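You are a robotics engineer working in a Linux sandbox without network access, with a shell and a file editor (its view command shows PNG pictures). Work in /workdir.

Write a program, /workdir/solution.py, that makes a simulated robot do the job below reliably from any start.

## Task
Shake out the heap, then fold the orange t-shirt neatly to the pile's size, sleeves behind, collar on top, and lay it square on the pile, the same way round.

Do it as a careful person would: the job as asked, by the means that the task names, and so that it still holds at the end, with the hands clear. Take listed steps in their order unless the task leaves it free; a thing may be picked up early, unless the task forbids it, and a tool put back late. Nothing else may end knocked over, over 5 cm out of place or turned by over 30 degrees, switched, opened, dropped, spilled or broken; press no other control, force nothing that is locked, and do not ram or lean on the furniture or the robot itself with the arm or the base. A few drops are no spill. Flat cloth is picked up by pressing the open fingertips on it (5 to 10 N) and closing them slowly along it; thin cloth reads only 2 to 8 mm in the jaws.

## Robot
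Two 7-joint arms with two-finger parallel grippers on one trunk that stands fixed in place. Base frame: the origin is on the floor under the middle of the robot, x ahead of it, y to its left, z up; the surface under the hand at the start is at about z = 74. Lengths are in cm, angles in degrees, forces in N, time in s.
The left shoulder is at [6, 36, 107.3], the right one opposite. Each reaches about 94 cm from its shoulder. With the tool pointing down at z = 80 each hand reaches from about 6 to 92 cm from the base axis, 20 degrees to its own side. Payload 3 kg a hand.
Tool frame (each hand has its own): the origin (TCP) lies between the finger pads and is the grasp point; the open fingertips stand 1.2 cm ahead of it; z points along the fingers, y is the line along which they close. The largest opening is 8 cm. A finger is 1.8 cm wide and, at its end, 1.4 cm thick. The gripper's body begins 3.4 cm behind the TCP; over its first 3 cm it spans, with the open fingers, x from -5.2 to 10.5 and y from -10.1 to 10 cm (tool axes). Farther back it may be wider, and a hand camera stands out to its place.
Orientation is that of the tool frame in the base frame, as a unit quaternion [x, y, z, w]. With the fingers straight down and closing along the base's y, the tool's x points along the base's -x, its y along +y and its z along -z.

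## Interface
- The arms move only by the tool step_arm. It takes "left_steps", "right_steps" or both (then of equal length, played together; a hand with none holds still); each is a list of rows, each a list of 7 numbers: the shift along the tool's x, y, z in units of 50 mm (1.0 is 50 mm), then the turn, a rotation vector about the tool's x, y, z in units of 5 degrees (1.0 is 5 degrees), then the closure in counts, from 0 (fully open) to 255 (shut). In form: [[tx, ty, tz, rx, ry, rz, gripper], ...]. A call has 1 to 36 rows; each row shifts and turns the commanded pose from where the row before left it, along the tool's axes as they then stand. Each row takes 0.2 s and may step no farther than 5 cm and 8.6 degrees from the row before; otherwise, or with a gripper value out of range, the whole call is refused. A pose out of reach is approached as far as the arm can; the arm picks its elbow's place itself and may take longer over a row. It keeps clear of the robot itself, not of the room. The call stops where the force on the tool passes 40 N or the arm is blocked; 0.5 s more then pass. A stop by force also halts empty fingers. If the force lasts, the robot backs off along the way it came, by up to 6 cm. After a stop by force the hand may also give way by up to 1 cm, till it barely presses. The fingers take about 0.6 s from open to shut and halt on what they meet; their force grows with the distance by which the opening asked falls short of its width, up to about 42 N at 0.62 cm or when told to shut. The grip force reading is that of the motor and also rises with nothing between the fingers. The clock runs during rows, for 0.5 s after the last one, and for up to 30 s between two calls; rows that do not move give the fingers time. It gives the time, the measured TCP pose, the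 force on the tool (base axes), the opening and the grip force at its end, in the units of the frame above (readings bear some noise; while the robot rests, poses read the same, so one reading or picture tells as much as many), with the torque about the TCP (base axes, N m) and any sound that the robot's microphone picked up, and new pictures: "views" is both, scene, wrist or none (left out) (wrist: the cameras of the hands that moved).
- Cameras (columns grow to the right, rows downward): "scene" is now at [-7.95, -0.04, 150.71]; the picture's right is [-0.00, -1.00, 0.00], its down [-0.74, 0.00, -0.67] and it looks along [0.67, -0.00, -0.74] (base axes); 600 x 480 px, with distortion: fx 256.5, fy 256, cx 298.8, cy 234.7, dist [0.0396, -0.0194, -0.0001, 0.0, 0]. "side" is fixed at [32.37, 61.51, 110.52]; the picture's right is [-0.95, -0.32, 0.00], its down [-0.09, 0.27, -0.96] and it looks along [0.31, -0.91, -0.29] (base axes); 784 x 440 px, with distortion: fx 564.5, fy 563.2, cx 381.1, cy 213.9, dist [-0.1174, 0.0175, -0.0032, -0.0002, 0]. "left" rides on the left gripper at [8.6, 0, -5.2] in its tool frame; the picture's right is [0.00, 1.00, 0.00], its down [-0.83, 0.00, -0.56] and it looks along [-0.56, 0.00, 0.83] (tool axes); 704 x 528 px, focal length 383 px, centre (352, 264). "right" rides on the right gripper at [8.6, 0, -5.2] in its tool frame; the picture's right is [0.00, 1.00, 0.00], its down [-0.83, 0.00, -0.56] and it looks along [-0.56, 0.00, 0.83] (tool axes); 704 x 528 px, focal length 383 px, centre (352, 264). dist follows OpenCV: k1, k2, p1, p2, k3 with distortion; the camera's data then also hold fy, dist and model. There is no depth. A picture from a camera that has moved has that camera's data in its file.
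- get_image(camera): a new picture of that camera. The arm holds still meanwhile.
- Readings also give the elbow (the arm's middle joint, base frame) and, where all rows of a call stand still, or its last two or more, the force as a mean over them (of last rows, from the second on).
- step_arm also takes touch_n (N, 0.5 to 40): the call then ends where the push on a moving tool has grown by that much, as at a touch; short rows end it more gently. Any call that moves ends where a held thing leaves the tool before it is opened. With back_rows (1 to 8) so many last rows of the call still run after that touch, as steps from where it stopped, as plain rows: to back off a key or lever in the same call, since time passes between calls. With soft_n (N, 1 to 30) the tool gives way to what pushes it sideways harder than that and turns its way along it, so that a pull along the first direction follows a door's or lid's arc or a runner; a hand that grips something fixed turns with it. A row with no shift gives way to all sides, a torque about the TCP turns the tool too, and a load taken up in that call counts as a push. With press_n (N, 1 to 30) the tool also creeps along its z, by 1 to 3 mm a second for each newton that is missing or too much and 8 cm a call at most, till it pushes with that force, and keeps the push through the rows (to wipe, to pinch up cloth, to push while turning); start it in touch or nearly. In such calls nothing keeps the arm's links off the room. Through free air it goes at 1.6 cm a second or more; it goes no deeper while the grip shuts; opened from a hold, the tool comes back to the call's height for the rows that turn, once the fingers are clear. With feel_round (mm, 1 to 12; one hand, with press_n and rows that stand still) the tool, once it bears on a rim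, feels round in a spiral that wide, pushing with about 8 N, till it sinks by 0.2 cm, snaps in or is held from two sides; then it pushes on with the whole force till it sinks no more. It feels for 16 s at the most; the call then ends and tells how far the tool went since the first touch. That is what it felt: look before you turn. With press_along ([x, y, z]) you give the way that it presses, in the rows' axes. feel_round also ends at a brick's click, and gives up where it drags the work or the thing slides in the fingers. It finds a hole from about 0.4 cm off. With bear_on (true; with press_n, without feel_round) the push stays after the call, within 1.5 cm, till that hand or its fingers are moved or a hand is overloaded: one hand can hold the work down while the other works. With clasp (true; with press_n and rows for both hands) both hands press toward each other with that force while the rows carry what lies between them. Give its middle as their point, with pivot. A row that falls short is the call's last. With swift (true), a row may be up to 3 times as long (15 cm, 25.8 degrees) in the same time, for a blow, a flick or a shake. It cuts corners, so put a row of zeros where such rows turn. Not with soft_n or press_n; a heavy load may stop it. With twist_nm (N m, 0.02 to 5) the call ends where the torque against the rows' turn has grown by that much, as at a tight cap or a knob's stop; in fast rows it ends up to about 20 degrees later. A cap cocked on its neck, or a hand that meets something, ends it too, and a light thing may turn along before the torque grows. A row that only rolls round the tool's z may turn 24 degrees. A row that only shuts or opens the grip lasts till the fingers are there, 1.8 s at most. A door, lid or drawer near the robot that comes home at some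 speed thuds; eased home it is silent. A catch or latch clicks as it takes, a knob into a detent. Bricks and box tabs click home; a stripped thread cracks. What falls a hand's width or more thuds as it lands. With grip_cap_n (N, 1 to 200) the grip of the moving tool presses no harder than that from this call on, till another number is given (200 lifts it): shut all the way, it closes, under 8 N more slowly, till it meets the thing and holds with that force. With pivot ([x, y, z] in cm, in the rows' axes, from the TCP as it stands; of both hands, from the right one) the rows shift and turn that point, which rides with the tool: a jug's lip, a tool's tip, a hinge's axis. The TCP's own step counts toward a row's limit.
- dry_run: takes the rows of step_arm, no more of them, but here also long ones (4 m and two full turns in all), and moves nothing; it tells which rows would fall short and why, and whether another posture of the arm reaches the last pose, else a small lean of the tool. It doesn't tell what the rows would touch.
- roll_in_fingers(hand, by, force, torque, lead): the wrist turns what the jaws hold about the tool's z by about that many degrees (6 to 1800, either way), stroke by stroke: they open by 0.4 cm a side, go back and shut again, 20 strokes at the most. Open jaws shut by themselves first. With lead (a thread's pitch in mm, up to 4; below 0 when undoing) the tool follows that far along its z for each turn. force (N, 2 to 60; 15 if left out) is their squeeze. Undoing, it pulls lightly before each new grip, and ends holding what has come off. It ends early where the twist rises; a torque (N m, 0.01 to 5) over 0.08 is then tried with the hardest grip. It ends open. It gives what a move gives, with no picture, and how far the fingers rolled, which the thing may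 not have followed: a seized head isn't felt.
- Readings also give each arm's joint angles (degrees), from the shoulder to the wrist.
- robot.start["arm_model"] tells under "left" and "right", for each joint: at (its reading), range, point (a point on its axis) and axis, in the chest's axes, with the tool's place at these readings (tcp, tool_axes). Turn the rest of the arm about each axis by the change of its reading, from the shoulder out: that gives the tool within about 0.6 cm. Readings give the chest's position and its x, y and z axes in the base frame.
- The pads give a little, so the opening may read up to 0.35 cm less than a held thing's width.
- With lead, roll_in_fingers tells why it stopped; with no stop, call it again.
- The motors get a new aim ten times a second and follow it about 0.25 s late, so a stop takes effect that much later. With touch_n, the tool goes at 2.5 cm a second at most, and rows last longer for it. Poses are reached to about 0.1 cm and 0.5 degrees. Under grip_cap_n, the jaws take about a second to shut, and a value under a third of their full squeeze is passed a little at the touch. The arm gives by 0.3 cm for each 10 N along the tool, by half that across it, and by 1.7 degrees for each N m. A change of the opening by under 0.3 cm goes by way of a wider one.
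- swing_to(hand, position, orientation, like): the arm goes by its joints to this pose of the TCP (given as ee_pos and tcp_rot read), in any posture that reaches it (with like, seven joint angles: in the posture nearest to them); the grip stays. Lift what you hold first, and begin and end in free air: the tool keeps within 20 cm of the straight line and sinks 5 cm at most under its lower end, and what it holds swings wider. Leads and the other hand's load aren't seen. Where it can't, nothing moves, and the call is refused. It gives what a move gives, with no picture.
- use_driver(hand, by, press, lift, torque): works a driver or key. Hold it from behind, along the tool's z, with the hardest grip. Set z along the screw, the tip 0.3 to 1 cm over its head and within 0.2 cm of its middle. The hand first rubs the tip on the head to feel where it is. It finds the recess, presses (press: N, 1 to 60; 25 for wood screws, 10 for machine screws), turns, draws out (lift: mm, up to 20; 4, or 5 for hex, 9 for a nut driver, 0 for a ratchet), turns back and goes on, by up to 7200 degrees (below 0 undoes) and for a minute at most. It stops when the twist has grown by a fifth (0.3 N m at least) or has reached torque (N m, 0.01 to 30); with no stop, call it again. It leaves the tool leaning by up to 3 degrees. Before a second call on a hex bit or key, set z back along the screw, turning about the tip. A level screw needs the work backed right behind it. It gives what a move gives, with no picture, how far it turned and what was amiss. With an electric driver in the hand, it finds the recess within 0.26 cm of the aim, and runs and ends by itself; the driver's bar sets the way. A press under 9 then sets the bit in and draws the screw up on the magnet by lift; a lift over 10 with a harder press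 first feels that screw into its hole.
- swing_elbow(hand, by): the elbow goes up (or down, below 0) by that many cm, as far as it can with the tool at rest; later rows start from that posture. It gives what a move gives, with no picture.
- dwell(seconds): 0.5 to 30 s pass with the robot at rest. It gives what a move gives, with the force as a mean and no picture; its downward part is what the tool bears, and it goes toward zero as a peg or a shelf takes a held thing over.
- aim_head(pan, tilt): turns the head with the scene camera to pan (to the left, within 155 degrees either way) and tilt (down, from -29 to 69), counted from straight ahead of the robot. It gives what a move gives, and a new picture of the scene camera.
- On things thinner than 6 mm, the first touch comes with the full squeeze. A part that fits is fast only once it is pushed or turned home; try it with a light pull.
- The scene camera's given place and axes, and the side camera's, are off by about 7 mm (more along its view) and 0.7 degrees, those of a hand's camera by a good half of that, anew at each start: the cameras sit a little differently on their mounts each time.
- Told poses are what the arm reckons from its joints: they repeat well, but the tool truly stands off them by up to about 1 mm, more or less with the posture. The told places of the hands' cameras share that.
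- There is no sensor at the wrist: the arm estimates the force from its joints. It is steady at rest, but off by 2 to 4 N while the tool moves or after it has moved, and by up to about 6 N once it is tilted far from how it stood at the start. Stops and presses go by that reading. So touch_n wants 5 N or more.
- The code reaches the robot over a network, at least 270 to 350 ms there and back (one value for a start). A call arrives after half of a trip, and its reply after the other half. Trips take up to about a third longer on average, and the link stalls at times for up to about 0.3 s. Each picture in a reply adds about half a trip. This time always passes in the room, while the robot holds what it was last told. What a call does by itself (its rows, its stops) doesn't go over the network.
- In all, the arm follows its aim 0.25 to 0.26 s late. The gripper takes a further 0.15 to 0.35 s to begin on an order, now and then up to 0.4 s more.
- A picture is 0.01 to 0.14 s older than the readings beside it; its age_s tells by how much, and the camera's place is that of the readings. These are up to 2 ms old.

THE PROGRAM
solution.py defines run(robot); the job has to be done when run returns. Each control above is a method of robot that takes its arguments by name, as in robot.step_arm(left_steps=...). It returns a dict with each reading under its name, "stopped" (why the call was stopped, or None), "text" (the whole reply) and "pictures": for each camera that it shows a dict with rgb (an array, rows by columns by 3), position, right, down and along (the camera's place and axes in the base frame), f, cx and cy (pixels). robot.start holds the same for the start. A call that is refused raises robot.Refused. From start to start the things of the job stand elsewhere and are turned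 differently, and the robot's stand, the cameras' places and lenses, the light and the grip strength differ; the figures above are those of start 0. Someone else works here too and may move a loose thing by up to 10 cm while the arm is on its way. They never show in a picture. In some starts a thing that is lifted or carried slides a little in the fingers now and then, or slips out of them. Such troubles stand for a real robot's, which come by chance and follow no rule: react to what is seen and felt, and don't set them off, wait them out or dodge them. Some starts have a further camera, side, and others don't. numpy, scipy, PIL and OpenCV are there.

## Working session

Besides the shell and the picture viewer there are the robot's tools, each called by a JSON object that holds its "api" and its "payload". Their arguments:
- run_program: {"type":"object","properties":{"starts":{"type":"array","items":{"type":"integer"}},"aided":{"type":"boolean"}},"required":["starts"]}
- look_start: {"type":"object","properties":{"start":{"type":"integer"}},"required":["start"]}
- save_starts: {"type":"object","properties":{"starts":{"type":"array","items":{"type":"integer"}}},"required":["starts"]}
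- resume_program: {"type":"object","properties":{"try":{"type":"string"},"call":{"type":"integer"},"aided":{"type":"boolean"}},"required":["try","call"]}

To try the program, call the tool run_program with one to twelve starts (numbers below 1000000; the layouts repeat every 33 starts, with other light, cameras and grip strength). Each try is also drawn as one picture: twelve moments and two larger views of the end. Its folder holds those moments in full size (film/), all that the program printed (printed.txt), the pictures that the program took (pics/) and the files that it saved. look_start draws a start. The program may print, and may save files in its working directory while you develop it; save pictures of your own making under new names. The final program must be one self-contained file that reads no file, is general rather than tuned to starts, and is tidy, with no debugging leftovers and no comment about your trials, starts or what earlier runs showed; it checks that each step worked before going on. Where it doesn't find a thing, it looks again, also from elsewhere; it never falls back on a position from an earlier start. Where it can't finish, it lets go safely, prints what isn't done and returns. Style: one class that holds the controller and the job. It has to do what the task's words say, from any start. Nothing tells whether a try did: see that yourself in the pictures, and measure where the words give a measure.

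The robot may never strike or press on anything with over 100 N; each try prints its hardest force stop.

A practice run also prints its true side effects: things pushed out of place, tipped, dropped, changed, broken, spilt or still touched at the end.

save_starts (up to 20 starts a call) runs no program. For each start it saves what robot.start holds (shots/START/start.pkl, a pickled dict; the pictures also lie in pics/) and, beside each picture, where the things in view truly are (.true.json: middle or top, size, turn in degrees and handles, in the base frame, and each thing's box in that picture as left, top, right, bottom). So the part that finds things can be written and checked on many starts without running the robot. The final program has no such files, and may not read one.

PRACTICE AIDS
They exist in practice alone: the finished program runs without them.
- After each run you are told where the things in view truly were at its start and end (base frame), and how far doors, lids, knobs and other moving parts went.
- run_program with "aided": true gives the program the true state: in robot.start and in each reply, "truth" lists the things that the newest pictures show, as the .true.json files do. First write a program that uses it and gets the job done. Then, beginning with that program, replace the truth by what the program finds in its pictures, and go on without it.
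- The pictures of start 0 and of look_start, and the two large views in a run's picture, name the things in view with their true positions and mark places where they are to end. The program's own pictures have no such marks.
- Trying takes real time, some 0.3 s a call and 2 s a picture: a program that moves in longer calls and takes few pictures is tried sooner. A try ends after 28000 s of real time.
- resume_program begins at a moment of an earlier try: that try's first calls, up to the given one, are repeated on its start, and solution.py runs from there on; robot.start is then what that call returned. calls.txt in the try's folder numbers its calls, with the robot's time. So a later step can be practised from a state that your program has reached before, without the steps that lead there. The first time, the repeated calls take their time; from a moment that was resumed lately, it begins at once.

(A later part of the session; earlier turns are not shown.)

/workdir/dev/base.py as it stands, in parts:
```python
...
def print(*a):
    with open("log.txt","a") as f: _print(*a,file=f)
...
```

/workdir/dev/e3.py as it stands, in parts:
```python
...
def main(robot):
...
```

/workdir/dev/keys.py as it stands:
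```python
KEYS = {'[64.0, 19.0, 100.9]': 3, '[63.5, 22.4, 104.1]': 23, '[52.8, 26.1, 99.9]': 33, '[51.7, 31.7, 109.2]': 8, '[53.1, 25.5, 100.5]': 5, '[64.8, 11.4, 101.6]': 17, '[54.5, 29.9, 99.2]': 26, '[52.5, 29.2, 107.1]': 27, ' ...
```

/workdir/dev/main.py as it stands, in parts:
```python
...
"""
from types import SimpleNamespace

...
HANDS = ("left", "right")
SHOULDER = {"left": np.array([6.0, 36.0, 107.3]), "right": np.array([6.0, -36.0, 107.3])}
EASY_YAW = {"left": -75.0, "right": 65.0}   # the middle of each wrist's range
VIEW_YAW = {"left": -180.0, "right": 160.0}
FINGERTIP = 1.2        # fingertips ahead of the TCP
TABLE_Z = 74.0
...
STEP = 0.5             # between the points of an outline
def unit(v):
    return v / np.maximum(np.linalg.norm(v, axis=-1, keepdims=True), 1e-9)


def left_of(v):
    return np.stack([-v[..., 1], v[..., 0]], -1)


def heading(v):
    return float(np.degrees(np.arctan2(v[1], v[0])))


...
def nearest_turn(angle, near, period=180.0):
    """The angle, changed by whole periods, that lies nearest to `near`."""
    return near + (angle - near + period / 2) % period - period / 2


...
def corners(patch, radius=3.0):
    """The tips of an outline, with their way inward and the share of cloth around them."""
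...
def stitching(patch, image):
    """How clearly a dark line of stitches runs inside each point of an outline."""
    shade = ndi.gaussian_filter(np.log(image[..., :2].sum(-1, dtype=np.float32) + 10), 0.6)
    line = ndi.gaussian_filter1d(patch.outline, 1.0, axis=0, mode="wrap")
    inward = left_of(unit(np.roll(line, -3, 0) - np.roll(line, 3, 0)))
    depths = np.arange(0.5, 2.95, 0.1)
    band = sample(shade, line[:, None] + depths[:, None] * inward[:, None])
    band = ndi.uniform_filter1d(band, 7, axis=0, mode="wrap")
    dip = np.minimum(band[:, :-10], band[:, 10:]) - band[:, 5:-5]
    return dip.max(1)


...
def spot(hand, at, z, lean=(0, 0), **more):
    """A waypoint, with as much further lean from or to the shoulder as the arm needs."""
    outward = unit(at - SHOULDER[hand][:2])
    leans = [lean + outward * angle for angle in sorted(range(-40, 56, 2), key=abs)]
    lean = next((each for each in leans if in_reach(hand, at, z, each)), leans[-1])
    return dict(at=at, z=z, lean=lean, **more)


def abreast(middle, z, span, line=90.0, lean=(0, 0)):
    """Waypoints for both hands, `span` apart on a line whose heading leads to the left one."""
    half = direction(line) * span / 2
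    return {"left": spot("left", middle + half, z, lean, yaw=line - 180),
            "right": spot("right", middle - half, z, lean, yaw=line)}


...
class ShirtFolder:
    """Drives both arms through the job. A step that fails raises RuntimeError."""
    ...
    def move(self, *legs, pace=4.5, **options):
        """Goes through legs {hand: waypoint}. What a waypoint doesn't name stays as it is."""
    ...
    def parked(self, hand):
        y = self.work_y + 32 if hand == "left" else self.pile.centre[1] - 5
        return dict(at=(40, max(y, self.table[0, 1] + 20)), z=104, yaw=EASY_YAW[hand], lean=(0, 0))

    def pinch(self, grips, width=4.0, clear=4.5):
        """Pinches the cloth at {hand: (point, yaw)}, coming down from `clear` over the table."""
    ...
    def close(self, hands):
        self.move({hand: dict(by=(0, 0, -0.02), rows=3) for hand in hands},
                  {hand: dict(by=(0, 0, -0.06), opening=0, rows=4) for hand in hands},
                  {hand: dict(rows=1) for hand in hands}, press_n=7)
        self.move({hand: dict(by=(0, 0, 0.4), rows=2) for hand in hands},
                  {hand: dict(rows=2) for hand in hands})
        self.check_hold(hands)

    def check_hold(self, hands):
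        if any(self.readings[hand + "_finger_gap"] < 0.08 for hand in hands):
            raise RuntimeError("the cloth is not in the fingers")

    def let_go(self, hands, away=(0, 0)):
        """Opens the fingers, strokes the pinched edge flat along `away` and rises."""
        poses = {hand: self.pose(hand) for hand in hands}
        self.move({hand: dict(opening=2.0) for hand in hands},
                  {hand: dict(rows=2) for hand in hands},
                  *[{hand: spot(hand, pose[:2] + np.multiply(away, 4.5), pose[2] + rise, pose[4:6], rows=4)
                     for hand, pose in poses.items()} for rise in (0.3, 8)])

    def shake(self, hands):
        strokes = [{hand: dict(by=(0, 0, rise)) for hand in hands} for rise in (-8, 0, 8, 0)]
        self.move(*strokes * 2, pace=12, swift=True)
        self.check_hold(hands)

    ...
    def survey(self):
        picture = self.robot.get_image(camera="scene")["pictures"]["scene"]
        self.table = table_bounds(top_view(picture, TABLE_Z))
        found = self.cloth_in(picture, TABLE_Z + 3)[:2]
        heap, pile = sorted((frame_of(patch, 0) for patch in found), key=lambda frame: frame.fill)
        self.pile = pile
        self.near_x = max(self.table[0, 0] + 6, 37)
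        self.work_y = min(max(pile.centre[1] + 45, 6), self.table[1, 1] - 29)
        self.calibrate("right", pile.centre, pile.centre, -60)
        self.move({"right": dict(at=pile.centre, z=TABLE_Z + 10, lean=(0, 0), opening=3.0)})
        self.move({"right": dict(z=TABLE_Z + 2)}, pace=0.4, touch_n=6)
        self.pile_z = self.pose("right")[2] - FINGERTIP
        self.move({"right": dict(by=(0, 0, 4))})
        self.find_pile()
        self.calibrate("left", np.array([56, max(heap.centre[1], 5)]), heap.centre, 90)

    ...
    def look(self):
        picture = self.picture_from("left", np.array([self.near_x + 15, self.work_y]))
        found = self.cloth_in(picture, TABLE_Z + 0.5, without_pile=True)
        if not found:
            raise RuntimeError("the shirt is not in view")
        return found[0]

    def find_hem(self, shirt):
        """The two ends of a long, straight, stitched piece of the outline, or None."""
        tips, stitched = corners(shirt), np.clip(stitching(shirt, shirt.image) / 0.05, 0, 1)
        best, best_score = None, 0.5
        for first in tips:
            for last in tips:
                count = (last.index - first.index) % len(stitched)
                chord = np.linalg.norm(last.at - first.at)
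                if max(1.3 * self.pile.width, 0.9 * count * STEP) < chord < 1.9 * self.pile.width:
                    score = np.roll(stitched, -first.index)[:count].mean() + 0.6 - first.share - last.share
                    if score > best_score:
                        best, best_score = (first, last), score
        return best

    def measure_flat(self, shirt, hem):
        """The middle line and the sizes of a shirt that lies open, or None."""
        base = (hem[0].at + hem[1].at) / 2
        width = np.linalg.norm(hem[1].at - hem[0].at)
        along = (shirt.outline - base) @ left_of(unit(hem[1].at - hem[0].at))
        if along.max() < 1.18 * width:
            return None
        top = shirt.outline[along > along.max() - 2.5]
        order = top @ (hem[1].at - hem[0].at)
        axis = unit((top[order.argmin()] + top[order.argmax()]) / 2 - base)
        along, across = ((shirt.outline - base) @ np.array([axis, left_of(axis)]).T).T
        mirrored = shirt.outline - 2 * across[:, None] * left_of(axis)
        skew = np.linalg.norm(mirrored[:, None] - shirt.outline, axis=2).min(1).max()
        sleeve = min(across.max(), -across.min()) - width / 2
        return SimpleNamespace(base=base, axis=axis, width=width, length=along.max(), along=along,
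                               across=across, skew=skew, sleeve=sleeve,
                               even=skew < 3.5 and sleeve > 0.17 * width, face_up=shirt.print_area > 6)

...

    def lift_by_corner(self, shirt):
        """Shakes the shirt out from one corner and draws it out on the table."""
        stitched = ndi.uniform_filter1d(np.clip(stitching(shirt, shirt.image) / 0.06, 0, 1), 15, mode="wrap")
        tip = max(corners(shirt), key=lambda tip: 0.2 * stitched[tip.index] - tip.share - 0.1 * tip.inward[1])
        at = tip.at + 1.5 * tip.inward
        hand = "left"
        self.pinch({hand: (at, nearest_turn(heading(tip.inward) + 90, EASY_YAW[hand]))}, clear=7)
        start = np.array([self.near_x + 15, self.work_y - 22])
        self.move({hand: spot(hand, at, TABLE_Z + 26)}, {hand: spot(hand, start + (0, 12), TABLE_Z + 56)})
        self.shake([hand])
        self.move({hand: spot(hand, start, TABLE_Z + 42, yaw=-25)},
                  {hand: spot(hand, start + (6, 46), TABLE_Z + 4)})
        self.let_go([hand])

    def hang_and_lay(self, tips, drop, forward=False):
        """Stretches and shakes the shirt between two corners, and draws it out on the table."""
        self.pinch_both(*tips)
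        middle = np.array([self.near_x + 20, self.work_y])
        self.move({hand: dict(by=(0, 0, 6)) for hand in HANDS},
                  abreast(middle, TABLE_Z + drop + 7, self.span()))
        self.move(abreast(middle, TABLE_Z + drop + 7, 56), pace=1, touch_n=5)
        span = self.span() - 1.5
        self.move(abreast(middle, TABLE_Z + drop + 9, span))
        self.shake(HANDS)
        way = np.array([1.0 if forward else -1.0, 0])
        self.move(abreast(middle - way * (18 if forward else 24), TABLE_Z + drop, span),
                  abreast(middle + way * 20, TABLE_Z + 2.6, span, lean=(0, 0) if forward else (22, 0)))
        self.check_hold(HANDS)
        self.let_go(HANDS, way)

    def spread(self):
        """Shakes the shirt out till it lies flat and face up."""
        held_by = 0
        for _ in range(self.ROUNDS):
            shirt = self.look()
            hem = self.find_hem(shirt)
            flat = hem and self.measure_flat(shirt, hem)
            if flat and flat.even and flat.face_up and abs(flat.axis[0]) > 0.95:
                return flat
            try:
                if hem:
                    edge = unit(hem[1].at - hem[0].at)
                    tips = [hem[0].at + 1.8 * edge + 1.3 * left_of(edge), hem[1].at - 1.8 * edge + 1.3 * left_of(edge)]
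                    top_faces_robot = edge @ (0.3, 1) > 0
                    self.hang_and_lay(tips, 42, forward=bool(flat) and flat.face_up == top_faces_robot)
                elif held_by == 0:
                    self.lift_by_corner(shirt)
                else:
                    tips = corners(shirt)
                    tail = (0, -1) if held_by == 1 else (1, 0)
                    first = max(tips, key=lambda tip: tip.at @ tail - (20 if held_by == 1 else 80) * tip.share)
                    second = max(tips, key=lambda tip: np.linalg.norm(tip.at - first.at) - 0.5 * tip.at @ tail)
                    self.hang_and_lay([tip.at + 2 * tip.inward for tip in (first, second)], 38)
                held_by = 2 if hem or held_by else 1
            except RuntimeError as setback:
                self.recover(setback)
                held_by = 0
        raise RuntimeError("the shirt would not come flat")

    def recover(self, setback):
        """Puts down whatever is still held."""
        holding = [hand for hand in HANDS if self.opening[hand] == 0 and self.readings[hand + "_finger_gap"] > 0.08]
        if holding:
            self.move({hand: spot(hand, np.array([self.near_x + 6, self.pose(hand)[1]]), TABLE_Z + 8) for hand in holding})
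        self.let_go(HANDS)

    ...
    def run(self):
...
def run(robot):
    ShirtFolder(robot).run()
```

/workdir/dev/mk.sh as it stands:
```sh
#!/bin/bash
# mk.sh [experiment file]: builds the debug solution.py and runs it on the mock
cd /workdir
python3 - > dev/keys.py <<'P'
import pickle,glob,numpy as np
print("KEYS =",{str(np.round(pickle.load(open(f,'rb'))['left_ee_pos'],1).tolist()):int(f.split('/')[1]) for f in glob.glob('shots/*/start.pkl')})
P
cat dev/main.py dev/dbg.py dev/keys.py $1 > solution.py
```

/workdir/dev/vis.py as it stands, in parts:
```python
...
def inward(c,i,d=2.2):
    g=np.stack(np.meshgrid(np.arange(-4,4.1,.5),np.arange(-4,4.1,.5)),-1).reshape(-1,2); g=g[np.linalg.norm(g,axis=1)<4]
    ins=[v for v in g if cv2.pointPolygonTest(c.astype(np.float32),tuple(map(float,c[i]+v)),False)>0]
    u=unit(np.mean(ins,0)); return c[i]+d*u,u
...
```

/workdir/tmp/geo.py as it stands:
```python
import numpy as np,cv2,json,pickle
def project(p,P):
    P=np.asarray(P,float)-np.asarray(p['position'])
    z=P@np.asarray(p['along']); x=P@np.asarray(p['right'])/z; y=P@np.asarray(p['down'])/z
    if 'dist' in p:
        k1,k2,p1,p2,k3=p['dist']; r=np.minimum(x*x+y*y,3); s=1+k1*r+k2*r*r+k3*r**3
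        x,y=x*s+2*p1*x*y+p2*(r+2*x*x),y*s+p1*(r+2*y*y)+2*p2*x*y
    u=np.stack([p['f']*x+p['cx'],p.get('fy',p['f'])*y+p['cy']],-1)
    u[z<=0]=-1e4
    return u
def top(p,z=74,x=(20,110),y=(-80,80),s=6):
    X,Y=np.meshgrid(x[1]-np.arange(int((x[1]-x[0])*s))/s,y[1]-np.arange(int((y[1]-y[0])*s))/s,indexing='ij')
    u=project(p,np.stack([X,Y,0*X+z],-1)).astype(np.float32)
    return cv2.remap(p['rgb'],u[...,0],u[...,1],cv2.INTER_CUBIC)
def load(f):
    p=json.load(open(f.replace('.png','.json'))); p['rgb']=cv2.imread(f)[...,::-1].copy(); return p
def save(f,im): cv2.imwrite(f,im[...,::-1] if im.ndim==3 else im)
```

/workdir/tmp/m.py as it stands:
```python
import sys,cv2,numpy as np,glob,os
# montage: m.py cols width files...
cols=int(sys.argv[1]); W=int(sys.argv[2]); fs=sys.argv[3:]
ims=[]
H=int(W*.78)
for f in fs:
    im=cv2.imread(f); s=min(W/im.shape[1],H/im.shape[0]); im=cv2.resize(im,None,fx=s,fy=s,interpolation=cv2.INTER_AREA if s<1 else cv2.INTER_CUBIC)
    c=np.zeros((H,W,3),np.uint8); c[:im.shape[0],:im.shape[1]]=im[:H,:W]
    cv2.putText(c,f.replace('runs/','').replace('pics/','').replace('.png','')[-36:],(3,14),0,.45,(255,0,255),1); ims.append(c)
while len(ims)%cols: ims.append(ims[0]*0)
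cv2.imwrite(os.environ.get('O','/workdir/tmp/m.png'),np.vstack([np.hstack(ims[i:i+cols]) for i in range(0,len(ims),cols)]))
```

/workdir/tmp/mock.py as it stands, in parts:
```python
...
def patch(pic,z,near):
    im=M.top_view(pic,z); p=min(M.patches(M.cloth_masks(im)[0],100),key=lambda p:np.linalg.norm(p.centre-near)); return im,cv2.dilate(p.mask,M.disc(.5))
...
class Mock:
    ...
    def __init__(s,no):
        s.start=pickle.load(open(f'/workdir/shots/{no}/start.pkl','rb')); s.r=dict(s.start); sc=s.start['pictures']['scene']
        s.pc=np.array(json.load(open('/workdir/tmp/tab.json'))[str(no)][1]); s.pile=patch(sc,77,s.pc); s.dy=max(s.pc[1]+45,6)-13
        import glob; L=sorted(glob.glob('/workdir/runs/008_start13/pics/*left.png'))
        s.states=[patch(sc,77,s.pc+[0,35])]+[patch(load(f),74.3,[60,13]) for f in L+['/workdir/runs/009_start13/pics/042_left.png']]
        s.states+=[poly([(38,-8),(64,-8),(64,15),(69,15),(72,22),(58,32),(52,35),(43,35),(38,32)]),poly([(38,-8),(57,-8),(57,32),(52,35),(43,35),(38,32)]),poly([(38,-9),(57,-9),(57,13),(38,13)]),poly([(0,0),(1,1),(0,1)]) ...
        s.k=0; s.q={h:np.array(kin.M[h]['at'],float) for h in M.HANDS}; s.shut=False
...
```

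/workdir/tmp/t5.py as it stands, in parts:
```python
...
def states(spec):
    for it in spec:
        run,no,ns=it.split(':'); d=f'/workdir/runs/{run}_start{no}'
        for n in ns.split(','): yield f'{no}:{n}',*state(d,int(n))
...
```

View /workdir/tmp/a.png

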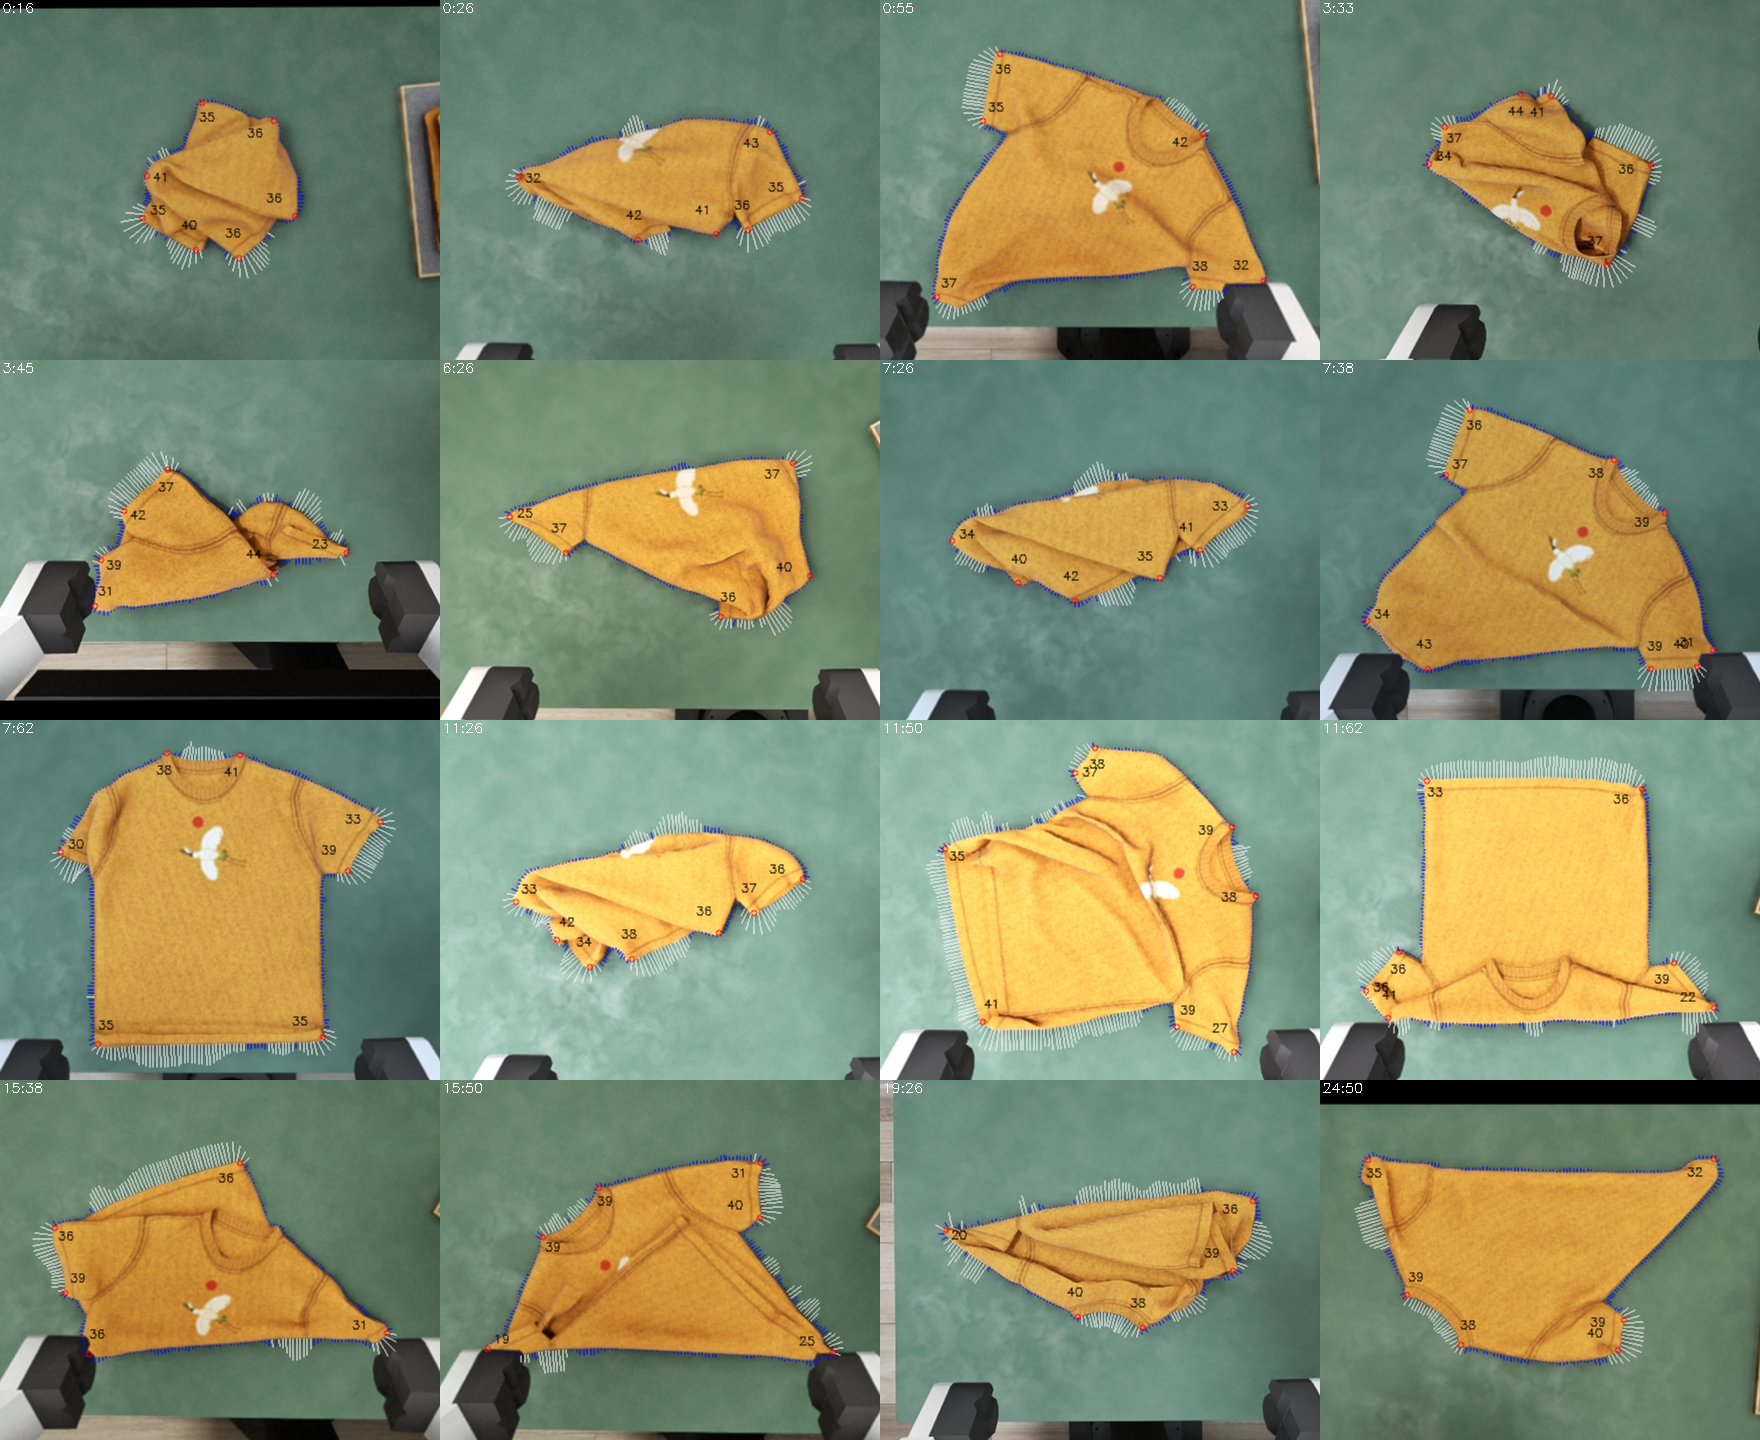

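```bash
cd /workdir; cat > tmp/ed.py <<'E'
import re
F='/workdir/dev/main.py'
class Ed:
    def __enter__(s): s.t=open(F).read(); return s
    def __exit__(s,e,*a):
        if not e: open(F,'w').write(s.t)
    def rep(s,a,b):
        assert s.t.count(a)==1,(s.t.count(a),a); s.t=s.t.replace(a,b)
    def fn(s,name,new):
        m=re.search(r'^( *)def %s\('%name,s.t,re.M); ind=m.group(1)
        e=re.compile(r'\n\n+(?= {0,%d}\S)'%len(ind)).search(s.t,m.end()); e=e.start() if e else len(s.t)
        s.t=s.t[:m.start()]+new.strip('\n')+s.t[e:] if new.strip() else s.t[:m.start()]+s.t[e:].lstrip('\n')
E
cd tmp; python3 - <<'E'
from ed import *
with Ed() as e:
    e.rep('VIEW_YAW = {"left": -180.0, "right": 160.0}','VIEW_YAW = {"left": -90.0, "right": 160.0}')
    e.rep('heap.centre, 90)','heap.centre, -90)')
    e.rep('np.array([self.near_x + 15, self.work_y]))','np.array([55, max(self.work_y - 3, 5)]))')
    e.rep('+ 6, 37)','+ 7, 40)')
    e.rep('from types','from itertools import combinations, permutations\nfrom types')
    e.rep('    return dip.max(1)','''    return np.clip(dip.max(1) / 0.05, 0, 1)


def stitched_edges(patch, shortest, longest):
    """The straight pieces of an outline from corner to corner, the most like a hem first."""
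    stitched, edges = stitching(patch, patch.image), []
    for first, last in permutations(corners(patch), 2):
        piece = np.arange(first.index, first.index + (last.index - first.index) % len(stitched))
        chord = np.linalg.norm(last.at - first.at)
        if max(shortest, 0.9 * len(piece) * STEP) < chord < longest:
            score = stitched.take(piece, mode="wrap").mean() - 8 * max(first.share + last.share - 0.73, 0)
            edges.append(SimpleNamespace(ends=(first, last), score=score))
    return sorted((edge for edge in edges if edge.score > 0.4), key=lambda edge: -edge.score)''')
    e.fn('find_hem','''
    def find_hem(self, shirt):
        edges = stitched_edges(shirt, 1.6 * self.pile.width, 2.05 * self.pile.width)
        return edges[0].ends if edges else None

    def rated_corners(self, shirt, let_go_at):
        """The corners, rated by how like a cuff they look, or looked before they were moved."""
        tips, cuffs = corners(shirt), stitched_edges(shirt, 0.3 * self.pile.width, 0.6 * self.pile.width)
        for tip in tips:
            earlier = [cuff for at, cuff in let_go_at if np.linalg.norm(tip.at - at) < 7]
            tip.cuff = max([0, *earlier, *(edge.score for edge in cuffs for end in edge.ends if end.index == tip.index)])
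            tip.rating, tip.was_held = tip.cuff - 2 * tip.share, bool(earlier)
        return tips
''')
    e.rep('''        mirrored = shirt.outline - 2 * across[:, None] * left_of(axis)
''','''        body = (np.abs(across) < 0.36 * width) | (along < 0.45 * along.max())
        mirrored = (shirt.outline - 2 * across[:, None] * left_of(axis))[body]
''')
    e.rep('even=skew < 3.5 and sleeve > 0.17 * width','even=skew < 2.2 and shirt.area > 0.88 * width * along.max()')
    e.fn('lift_by_corner','''
    def lift_by_corner(self, tip):
        """Shakes the shirt out from one corner and draws it out on the table."""
        at = tip.at + 1.5 * tip.inward
        hand = "left"
        self.pinch({hand: (at, nearest_turn(heading(tip.inward) + 90, -100))}, clear=7)
        start = np.array([55, self.work_y - 22])
        self.move({hand: spot(hand, at, TABLE_Z + 26)}, {hand: spot(hand, start + (0, 12), TABLE_Z + 56)})
        self.shake([hand])
        self.move({hand: spot(hand, start, TABLE_Z + 42, yaw=-25)},
                  {hand: spot(hand, start + (4, 46), TABLE_Z + 4)})
        self.let_go([hand])
''')
    e.rep('''        self.move(abreast(middle - way * (18 if forward else 24), TABLE_Z + drop, span),
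                  abreast(middle + way * 20, TABLE_Z + 2.6, span, lean=(0, 0) if forward else (22, 0)))
        self.check_hold(HANDS)
        self.let_go(HANDS, way)''','''        sideways = abs(self.work_y) + SHOULDER["left"][1] - span / 2
        far = min(self.near_x + 44, SHOULDER["left"][0] + np.sqrt(88 ** 2 - sideways ** 2))
        start, end = (self.near_x, far - 5) if forward else (far, self.near_x)
        self.move(abreast(np.array([start, self.work_y]), TABLE_Z + drop, span),
                  abreast(np.array([end, self.work_y]), TABLE_Z + 2.6, span, lean=(0, 0) if forward else (20, 0)))
        self.check_hold(HANDS)
        places = [self.pose(hand)[:2] for hand in HANDS]
        self.let_go(HANDS, way)
        return places''')
    e.fn('spread','''
    def spread(self):
        """Shakes the shirt out till it lies flat and face up."""
        let_go_at = []
        for _ in range(self.ROUNDS):
            shirt = self.look()
            hem = self.find_hem(shirt)
            flat = hem and self.measure_flat(shirt, hem)
            if flat and flat.even and flat.face_up and abs(flat.axis[0]) > 0.95:
                return flat
            tips, let_go_at = sorted(self.rated_corners(shirt, let_go_at), key=lambda tip: -tip.at @ (0.3, 1)), []
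            pairs = [(one.rating + other.rating + 0.015 * gap, one, other) for one, other in combinations(tips, 2)
                     if (gap := np.linalg.norm(one.at - other.at)) > 25 and not (one.was_held and other.was_held)]
            try:
                if hem:
                    edge = unit(hem[1].at - hem[0].at)
                    points = [hem[0].at + 1.8 * edge + 1.3 * left_of(edge), hem[1].at - 1.8 * edge + 1.3 * left_of(edge)]
                    top_faces_robot = edge @ (0.3, 1) > 0
                    self.hang_and_lay(points, 42, forward=bool(flat) and flat.face_up == top_faces_robot)
                elif pairs:
                    pair = max(pairs, key=lambda pair: pair[0])[1:]
                    places = self.hang_and_lay([tip.at + 2 * tip.inward for tip in pair], 36)
                    let_go_at = [(at, tip.cuff) for at, tip in zip(places, pair)]
                else:
                    self.lift_by_corner(max(tips, key=lambda tip: tip.rating - 0.2 * tip.inward[1]))
            except RuntimeError as setback:
                self.recover(setback)
        raise RuntimeError("the shirt would not come flat")
''')
    e.rep('''for rise in (0.3, 8)])''','''for rise in (0.3, 7)],
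                  {hand: spot(hand, np.array([np.clip(pose[0], 48, 66), pose[1]]), max(pose[2], TABLE_Z + 24))
                   for hand, pose in poses.items()})''')
    e.rep('dict(at=(40, max(y','dict(at=(46, max(y')
    e.rep('opening=0, rows=4)','opening=0, rows=3)')
E
cat > t6.py <<'E'
from t5 import *
for name,s,p in states(sys.argv[1:]):
    h=s.find_hem(p); f=h and s.measure_flat(p,h)
    print(name,'hem',[round(e.score,2) for e in stitched_edges(p,1.6*s.pile.width,2.05*s.pile.width)],f and (f.even,round(f.skew,1),round(p.area/f.width/f.length,2),round(p.print_area)),[(int(t.share*100+.5),round(float(t.cuff),2)) for t in s.rated_corners(p,[]) if t.cuff])
E
python3 t6.py 010:0:16,26,55 010:3:33,45 010:6:26 010:7:26,38,50,62 010:11:26,50,62 010:15:38,50,62 010:19:26 010:24:50; cat > ../dev/x1.py <<'E'
def experiment(robot, no):
    ShirtFolder.ROUNDS = 7
    ShirtFolder(robot).run()
E
../dev/mk.sh dev/x1.py; for n in 13 21 19; do echo $n; python3 mock.py $n; done
```

```text
0:16 hem [] None [(35, 0.7), (40, 0.7), (36, 0.51), (36, 0.51)]
0:26 hem [np.float32(0.42)] None [(36, 1.0), (35, 1.0)]
0:55 hem [] None [(36, 0.99), (35, 0.99), (38, 0.5), (32, 0.5)]
3:33 hem [] None [(37, 0.57), (34, 0.57)]
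3:45 hem [] None [(42, 0.56), (37, 0.56)]
6:26 hem [] None [(25, 1.0), (37, 1.0)]
7:26 hem [np.float32(0.4)] None [(41, 0.95), (33, 0.95)]
7:38 hem [np.float32(0.41)] (np.False_, np.float64(17.3), np.float64(0.87), 19) [(36, 1.0), (37, 1.0), (39, 0.5), (40, 0.5), (39, 0.5), (38, 0.5)]
7:50 hem [np.float32(1.0)] None [(38, 0.52), (22, 0.52)]
7:62 hem [np.float32(0.91)] (np.True_, np.float64(0.9), np.float64(1.03), 20) [(39, 1.0), (33, 1.0)]
11:26 hem [] None [(42, 0.41), (34, 0.41), (37, 0.94), (36, 0.94)]
11:50 hem [np.float32(0.83)] None [(39, 0.92), (27, 0.92)]
11:62 hem [np.float32(0.99)] None [(36, 0.92), (36, 0.92), (22, 0.69), (39, 0.69)]
15:38 hem [] None [(36, 0.76), (39, 0.76)]
15:50 hem [] None [(40, 0.97), (31, 0.97)]
15:62 hem [np.float32(1.0)] None []
19:26 hem [np.float32(0.56)] None [(40, 0.54), (38, 0.54), (39, 0.58), (36, 0.58)]
24:50 hem [np.float32(0.58)] (np.False_, np.float64(14.1), np.float64(0.71), 0) [(39, 0.59), (38, 0.59)]
13
21
EXC RuntimeError('the shirt would not come flat')
19
EXC RuntimeError('the shirt would not come flat')
```

```bash
cd /workdir/tmp; sed -i 's/return edges\[0\].ends if edges else None/return edges[0].ends if edges and edges[0].score > 0.62 else None/' ../dev/main.py; ../dev/mk.sh dev/x1.py; sed -i "s/for f in L+\[/for f in L[1:]+[/" mock.py; for n in 21 19; do echo $n; python3 mock.py $n; done; grep -E 'flat|recover' mock/log.txt | cut -c1-250
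```

```text
21
19
EXC RuntimeError('the shirt would not come flat')
    raise RuntimeError("the shirt would not come flat")
RuntimeError: the shirt would not come flat
```

```bash
cd /workdir/tmp; grep -E 'look|hem' mock/log.txt | cut -c1-200; python3 m.py 4 400 mock/v*l.jpg
```

```text
  < look {'area': 295.5, 'centre': [64.37, -23.93], 'print_area': 0.0}
  < look {'area': 478.2, 'centre': [58.43, 9.79], 'print_area': 6.27}
  < look {'area': 1149.55, 'centre': [51.89, 4.7], 'print_area': 0.0}
  < look {'area': 1413.03, 'centre': [56.28, 5.05], 'print_area': 17.9}
  < look {'area': 1135.0, 'centre': [51.28, 5.46], 'print_area': 0.0}
  < look {'area': 799.19, 'centre': [47.07, 5.47], 'print_area': 0.0}
  < look {'area': 417.76, 'centre': [47.07, -5.71], 'print_area': 0.0}
```

View /workdir/tmp/m.png

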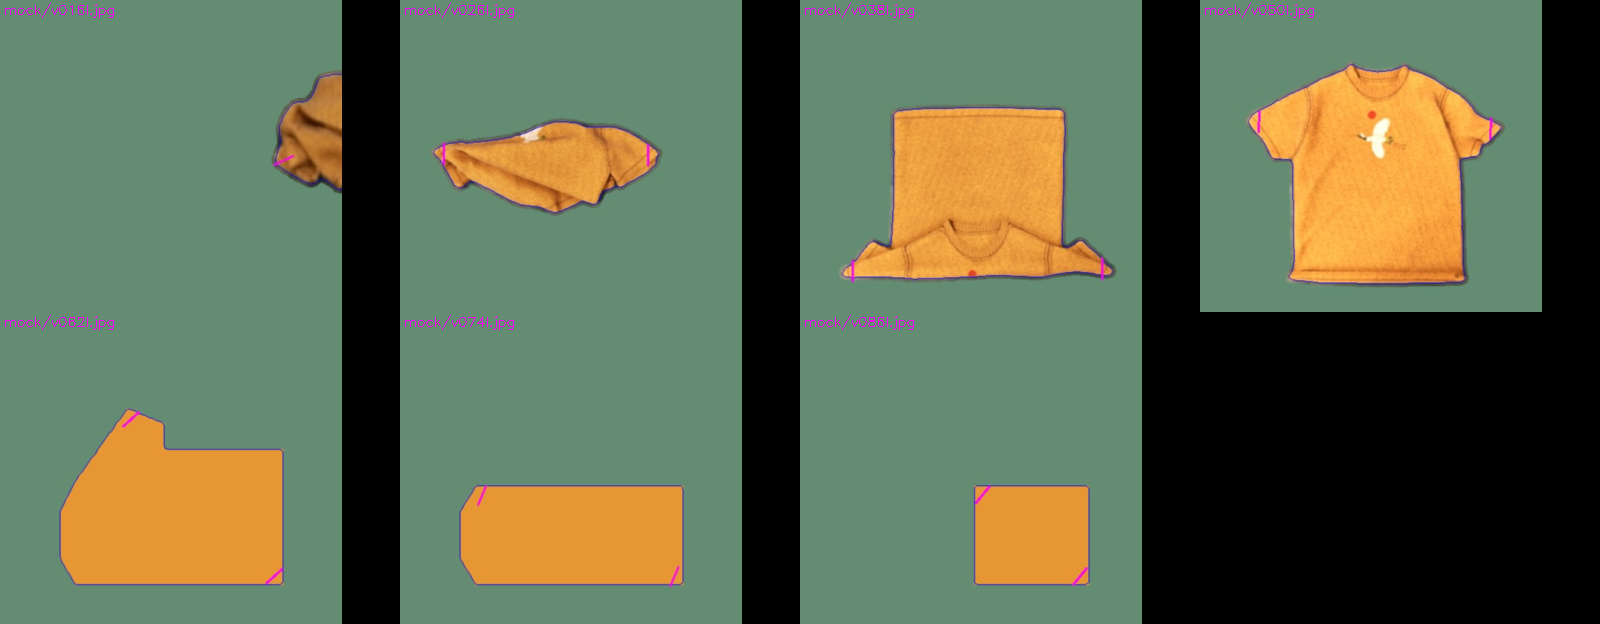

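```bash
cd /workdir/tmp; grep state mock/log.txt | head -1 | cut -c120-300; sed -i 's/2.05 \* self.pile.width/2.15 * self.pile.width/' ../dev/main.py; ../dev/mk.sh dev/x1.py; python3 mock.py 13; tail -3 ../solution.py
```

```text
': {'centre': [63.05, -63.96], 'axis': [0.99, 0.12], 'length': 23.39, 'width': 21.04, 'fill': 0.91}, 'pile_z': 79.2, 'near_x': 40.0, 'work_y': 6.0}
def experiment(robot, no):
    ShirtFolder.ROUNDS = 7
    ShirtFolder(robot).run()
```

{"api": "run_program", "payload": {"starts": [0,3,6,7,11,15,19,21,24], "aided": true}}

```text
start 0: the program ran to its end; ended at 277 s after 86 calls; force stops 1, the hardest at 40 N; side effects: none; picture: runs/012_start0/film.png
truly, at the start (base frame, cm): orange painting t-shirt middle [63.2, 6.9, 76.2], its own corners (two of the hem, then the upper outer ends) [[58.2, 4.5, 74.3], [63.6, 7.5, 74.2], [66.6, 0.8, 74.1], [58.5, 18.3, 74.2]], the middle of its top edge [67.7, 10.5, 74.2], 22% lying open; folded orange t-shirt middle [63.5, -30.5, 78.1], turned -83.0 degrees; folded orange t-shirt middle [64.6, -29.6, 76.0], turned -86.0 degrees; shirt pile board middle [63.9, -30.0, 74.5], turned -85.0 degrees
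truly, at the end (base frame, cm): orange painting t-shirt middle [46.9, 15.2, 74.5], its own corners (two of the hem, then the upper outer ends) [[63.3, 2.0, 74.3], [40.3, -11.4, 75.0], [58.9, 13.6, 74.6], [58.0, 35.1, 74.8]], the middle of its top edge [41.9, 33.1, 74.6], 60% lying open; folded orange t-shirt middle [63.5, -30.5, 78.1], turned -83.0 degrees; folded orange t-shirt middle [64.6, -29.6, 76.0], turned -86.0 degrees; shirt pile board middle [63.9, -30.0, 74.5], turned -85.0 degrees
EXC RuntimeError('the shirt would not come flat')

start 3: the program ran to its end; ended at 156 s after 55 calls; force stops 0; side effects: none; picture: runs/012_start3/film.png
truly, at the start (base frame, cm): orange painting t-shirt middle [64.0, -0.1, 76.2], its own corners (two of the hem, then the upper outer ends) [[59.4, -3.1, 74.3], [64.3, 0.6, 74.2], [68.1, -5.7, 74.1], [58.0, 10.7, 74.2]], the middle of its top edge [68.1, 4.1, 74.2], 22% lying open; folded orange t-shirt middle [59.7, -27.4, 78.1], turned -69.0 degrees; folded orange t-shirt middle [60.5, -26.6, 76.0], turned -72.0 degrees; shirt pile board middle [60.0, -26.8, 74.5], turned -70.0 degrees
truly, at the end (base frame, cm): orange painting t-shirt middle [51.3, 15.7, 74.6], its own corners (two of the hem, then the upper outer ends) [[67.2, 37.5, 74.5], [38.3, 36.0, 75.3], [35.3, 0.1, 75.2], [71.4, 2.3, 75.1]], the middle of its top edge [45.3, -1.1, 74.2], 83% lying open; folded orange t-shirt middle [59.7, -27.4, 78.1], turned -69.0 degrees; folded orange t-shirt middle [60.5, -26.6, 76.0], turned -72.0 degrees; shirt pile board middle [60.0, -26.8, 74.5], turned -70.0 degrees
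EXC RuntimeError('the shirt would not come flat')

start 6: the program ran to its end; ended at 161 s after 55 calls; force stops 0; side effects: none; picture: runs/012_start6/film.png
truly, at the start (base frame, cm): orange painting t-shirt middle [69.1, 10.4, 76.2], its own corners (two of the hem, then the upper outer ends) [[63.8, 8.9, 74.3], [69.6, 10.9, 74.2], [71.4, 3.8, 74.1], [66.6, 22.4, 74.2]], the middle of its top edge [74.2, 13.1, 74.2], 22% lying open; folded orange t-shirt middle [68.0, -22.6, 78.1], turned -60.0 degrees; folded orange t-shirt middle [68.6, -22.2, 76.0], turned -63.0 degrees; shirt pile board middle [68.2, -22.0, 74.5], turned -61.0 degrees
truly, at the end (base frame, cm): orange painting t-shirt middle [52.4, 17.0, 74.5], its own corners (two of the hem, then the upper outer ends) [[70.0, 34.5, 74.3], [42.7, 42.2, 75.7], [54.8, 11.9, 75.6], [69.3, 0.4, 74.5]], the middle of its top edge [43.1, -1.6, 74.2], 77% lying open; folded orange t-shirt middle [68.0, -22.6, 78.1], turned -60.0 degrees; folded orange t-shirt middle [68.6, -22.2, 76.0], turned -63.0 degrees; shirt pile board middle [68.2, -22.0, 74.5], turned -61.0 degrees
EXC RuntimeError('the shirt would not come flat')

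start 7: the program ran to its end; ended at 331 s after 102 calls; force stops 1, the hardest at 40 N; side effects: class tee is still touched; picture: runs/012_start7/film.png
truly, at the start (base frame, cm): orange painting t-shirt middle [70.6, -18.7, 76.2], its own corners (two of the hem, then the upper outer ends) [[65.4, -20.7, 74.3], [71.0, -18.2, 74.2], [73.5, -25.1, 74.1], [67.0, -7.0, 74.2]], the middle of its top edge [75.4, -15.5, 74.2], 22% lying open; folded orange t-shirt middle [68.0, -48.9, 78.1], turned -61.0 degrees; folded orange t-shirt middle [68.6, -48.4, 76.0], turned -63.0 degrees; shirt pile board middle [68.3, -48.2, 74.5], turned -62.0 degrees
truly, at the end (base frame, cm): orange painting t-shirt middle [52.3, 8.2, 74.8], its own corners (two of the hem, then the upper outer ends) [[51.3, -14.1, 75.8], [49.1, -13.8, 75.3], [58.8, 20.4, 75.0], [57.3, 12.9, 75.9]], the middle of its top edge [53.1, 27.8, 74.2], 48% lying open; folded orange t-shirt middle [68.0, -48.9, 78.1], turned -61.0 degrees; folded orange t-shirt middle [68.6, -48.4, 76.0], turned -63.0 degrees; shirt pile board middle [68.3, -48.2, 74.5], turned -62.0 degrees
EXC RuntimeError('the cloth is not in the fingers')

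start 11: the program ran to its end; ended at 179 s after 60 calls; force stops 0; side effects: none; picture: runs/012_start11/film.png
truly, at the start (base frame, cm): orange painting t-shirt middle [56.2, -0.5, 76.2], its own corners (two of the hem, then the upper outer ends) [[51.1, -2.6, 74.3], [56.7, 0.0, 74.2], [59.2, -6.8, 74.1], [52.4, 11.2, 74.2]], the middle of its top edge [61.0, 2.8, 74.2], 22% lying open; folded orange t-shirt middle [59.0, -26.1, 78.1], turned -107.0 degrees; folded orange t-shirt middle [59.9, -26.0, 76.0], turned -110.0 degrees; shirt pile board middle [59.6, -25.8, 74.5], turned -108.0 degrees
truly, at the end (base frame, cm): orange painting t-shirt middle [46.3, 18.6, 74.7], its own corners (two of the hem, then the upper outer ends) [[36.4, 41.4, 74.3], [55.6, 24.5, 74.6], [43.1, 0.4, 75.4], [66.4, 23.3, 75.0]], the middle of its top edge [51.3, 2.2, 74.2], 54% lying open; folded orange t-shirt middle [59.0, -26.1, 78.1], turned -107.0 degrees; folded orange t-shirt middle [59.9, -26.0, 76.0], turned -110.0 degrees; shirt pile board middle [59.6, -25.8, 74.5], turned -108.0 degrees
EXC RuntimeError('the shirt would not come flat')

start 15: the program ran to its end; ended at 157 s after 55 calls; force stops 0; side effects: none; picture: runs/012_start15/film.png
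truly, at the start (base frame, cm): orange painting t-shirt middle [64.6, 0.3, 76.2], its own corners (two of the hem, then the upper outer ends) [[59.3, -1.5, 74.3], [65.0, 0.8, 74.2], [67.2, -6.2, 74.1], [61.4, 12.2, 74.2]], the middle of its top edge [69.5, 3.3, 74.2], 22% lying open; folded orange t-shirt middle [58.8, -28.1, 78.1], turned -122.0 degrees; folded orange t-shirt middle [59.6, -27.8, 76.0], turned -124.0 degrees; shirt pile board middle [59.5, -27.9, 74.5], turned -123.0 degrees
truly, at the end (base frame, cm): orange painting t-shirt middle [47.2, 16.0, 74.6], its own corners (two of the hem, then the upper outer ends) [[42.5, 41.1, 74.9], [49.9, 29.7, 74.4], [44.0, -5.5, 74.2], [70.5, 18.7, 74.9]], the middle of its top edge [53.3, -1.3, 74.2], 67% lying open; folded orange t-shirt middle [58.8, -28.1, 78.1], turned -122.0 degrees; folded orange t-shirt middle [59.6, -27.8, 76.0], turned -124.0 degrees; shirt pile board middle [59.5, -27.9, 74.5], turned -123.0 degrees
EXC RuntimeError('the shirt would not come flat')

start 19: the program ran to its end; ended at 315 s after 96 calls; force stops 0; side effects: none; picture: runs/012_start19/film.png
truly, at the start (base frame, cm): orange painting t-shirt middle [66.4, -24.4, 76.2], its own corners (two of the hem, then the upper outer ends) [[61.3, -26.6, 74.3], [66.8, -23.8, 74.2], [69.5, -30.7, 74.1], [62.2, -12.8, 74.2]], the middle of its top edge [71.0, -21.0, 74.2], 22% lying open; folded orange t-shirt middle [62.6, -62.7, 78.1], turned -81.0 degrees; folded orange t-shirt middle [63.7, -61.6, 76.0], turned -84.0 degrees; shirt pile board middle [63.1, -62.2, 74.5], turned -82.0 degrees
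truly, at the end (base frame, cm): orange painting t-shirt middle [54.6, 9.8, 74.7], its own corners (two of the hem, then the upper outer ends) [[70.3, 14.2, 74.2], [70.3, -10.2, 74.2], [36.6, -6.6, 75.6], [57.8, 28.8, 74.1]], the middle of its top edge [38.9, 18.6, 74.6], 81% lying open
EXC RuntimeError('the shirt would not come flat')

start 21: the program ran to its end; ended at 151 s after 55 calls; force stops 0; side effects: none; picture: runs/012_start21/film.png
truly, at the start (base frame, cm): orange painting t-shirt middle [61.0, 9.7, 76.2], its own corners (two of the hem, then the upper outer ends) [[56.1, 7.0, 74.3], [61.3, 10.3, 74.2], [64.7, 3.8, 74.1], [55.6, 20.8, 74.1]], the middle of its top edge [65.2, 13.6, 74.2], 22% lying open; folded orange t-shirt middle [61.3, -17.8, 78.1], turned -111.0 degrees; folded orange t-shirt middle [62.2, -17.4, 76.0], turned -114.0 degrees; shirt pile board middle [61.9, -17.5, 74.5], turned -112.0 degrees
truly, at the end (base frame, cm): orange painting t-shirt middle [46.1, 27.8, 74.9], its own corners (two of the hem, then the upper outer ends) [[37.3, 44.5, 74.2], [51.1, 36.0, 76.8], [43.2, 8.6, 74.1], [68.5, 29.1, 74.9]], the middle of its top edge [50.5, 10.7, 74.2], 53% lying open; folded orange t-shirt middle [61.3, -17.8, 78.1], turned -111.0 degrees; folded orange t-shirt middle [62.2, -17.4, 76.0], turned -114.0 degrees; shirt pile board middle [61.9, -17.5, 74.5], turned -112.0 degrees
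EXC RuntimeError('the shirt would not come flat')

start 24: the program ran to its end; ended at 238 s after 79 calls; force stops 0; side effects: none; picture: runs/012_start24/film.png
truly, at the start (base frame, cm): orange painting t-shirt middle [52.9, 0.7, 76.2], its own corners (two of the hem, then the upper outer ends) [[47.6, -1.1, 74.3], [53.3, 1.2, 74.2], [55.4, -5.8, 74.1], [49.8, 12.6, 74.2]], the middle of its top edge [57.8, 3.7, 74.2], 22% lying open; folded orange t-shirt middle [56.1, -27.2, 78.1], turned -94.0 degrees; folded orange t-shirt middle [57.1, -27.3, 76.0], turned -97.0 degrees; shirt pile board middle [56.6, -26.8, 74.5], turned -95.0 degrees
truly, at the end (base frame, cm): orange painting t-shirt middle [59.9, 18.7, 74.7], its own corners (two of the hem, then the upper outer ends) [[38.3, 4.2, 75.7], [36.8, 32.6, 74.3], [71.2, 38.5, 74.9], [74.2, 6.2, 77.4]], the middle of its top edge [73.3, 20.0, 74.2], 81% lying open; folded orange t-shirt middle [56.1, -27.2, 78.1], turned -94.0 degrees; folded orange t-shirt middle [57.1, -27.3, 76.0], turned -97.0 degrees; shirt pile board middle [56.6, -26.8, 74.5], turned -95.0 degrees
EXC RuntimeError('stopped in row 8 (right hand): the arm was blocked; the commanded pose is now the measured one')
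```

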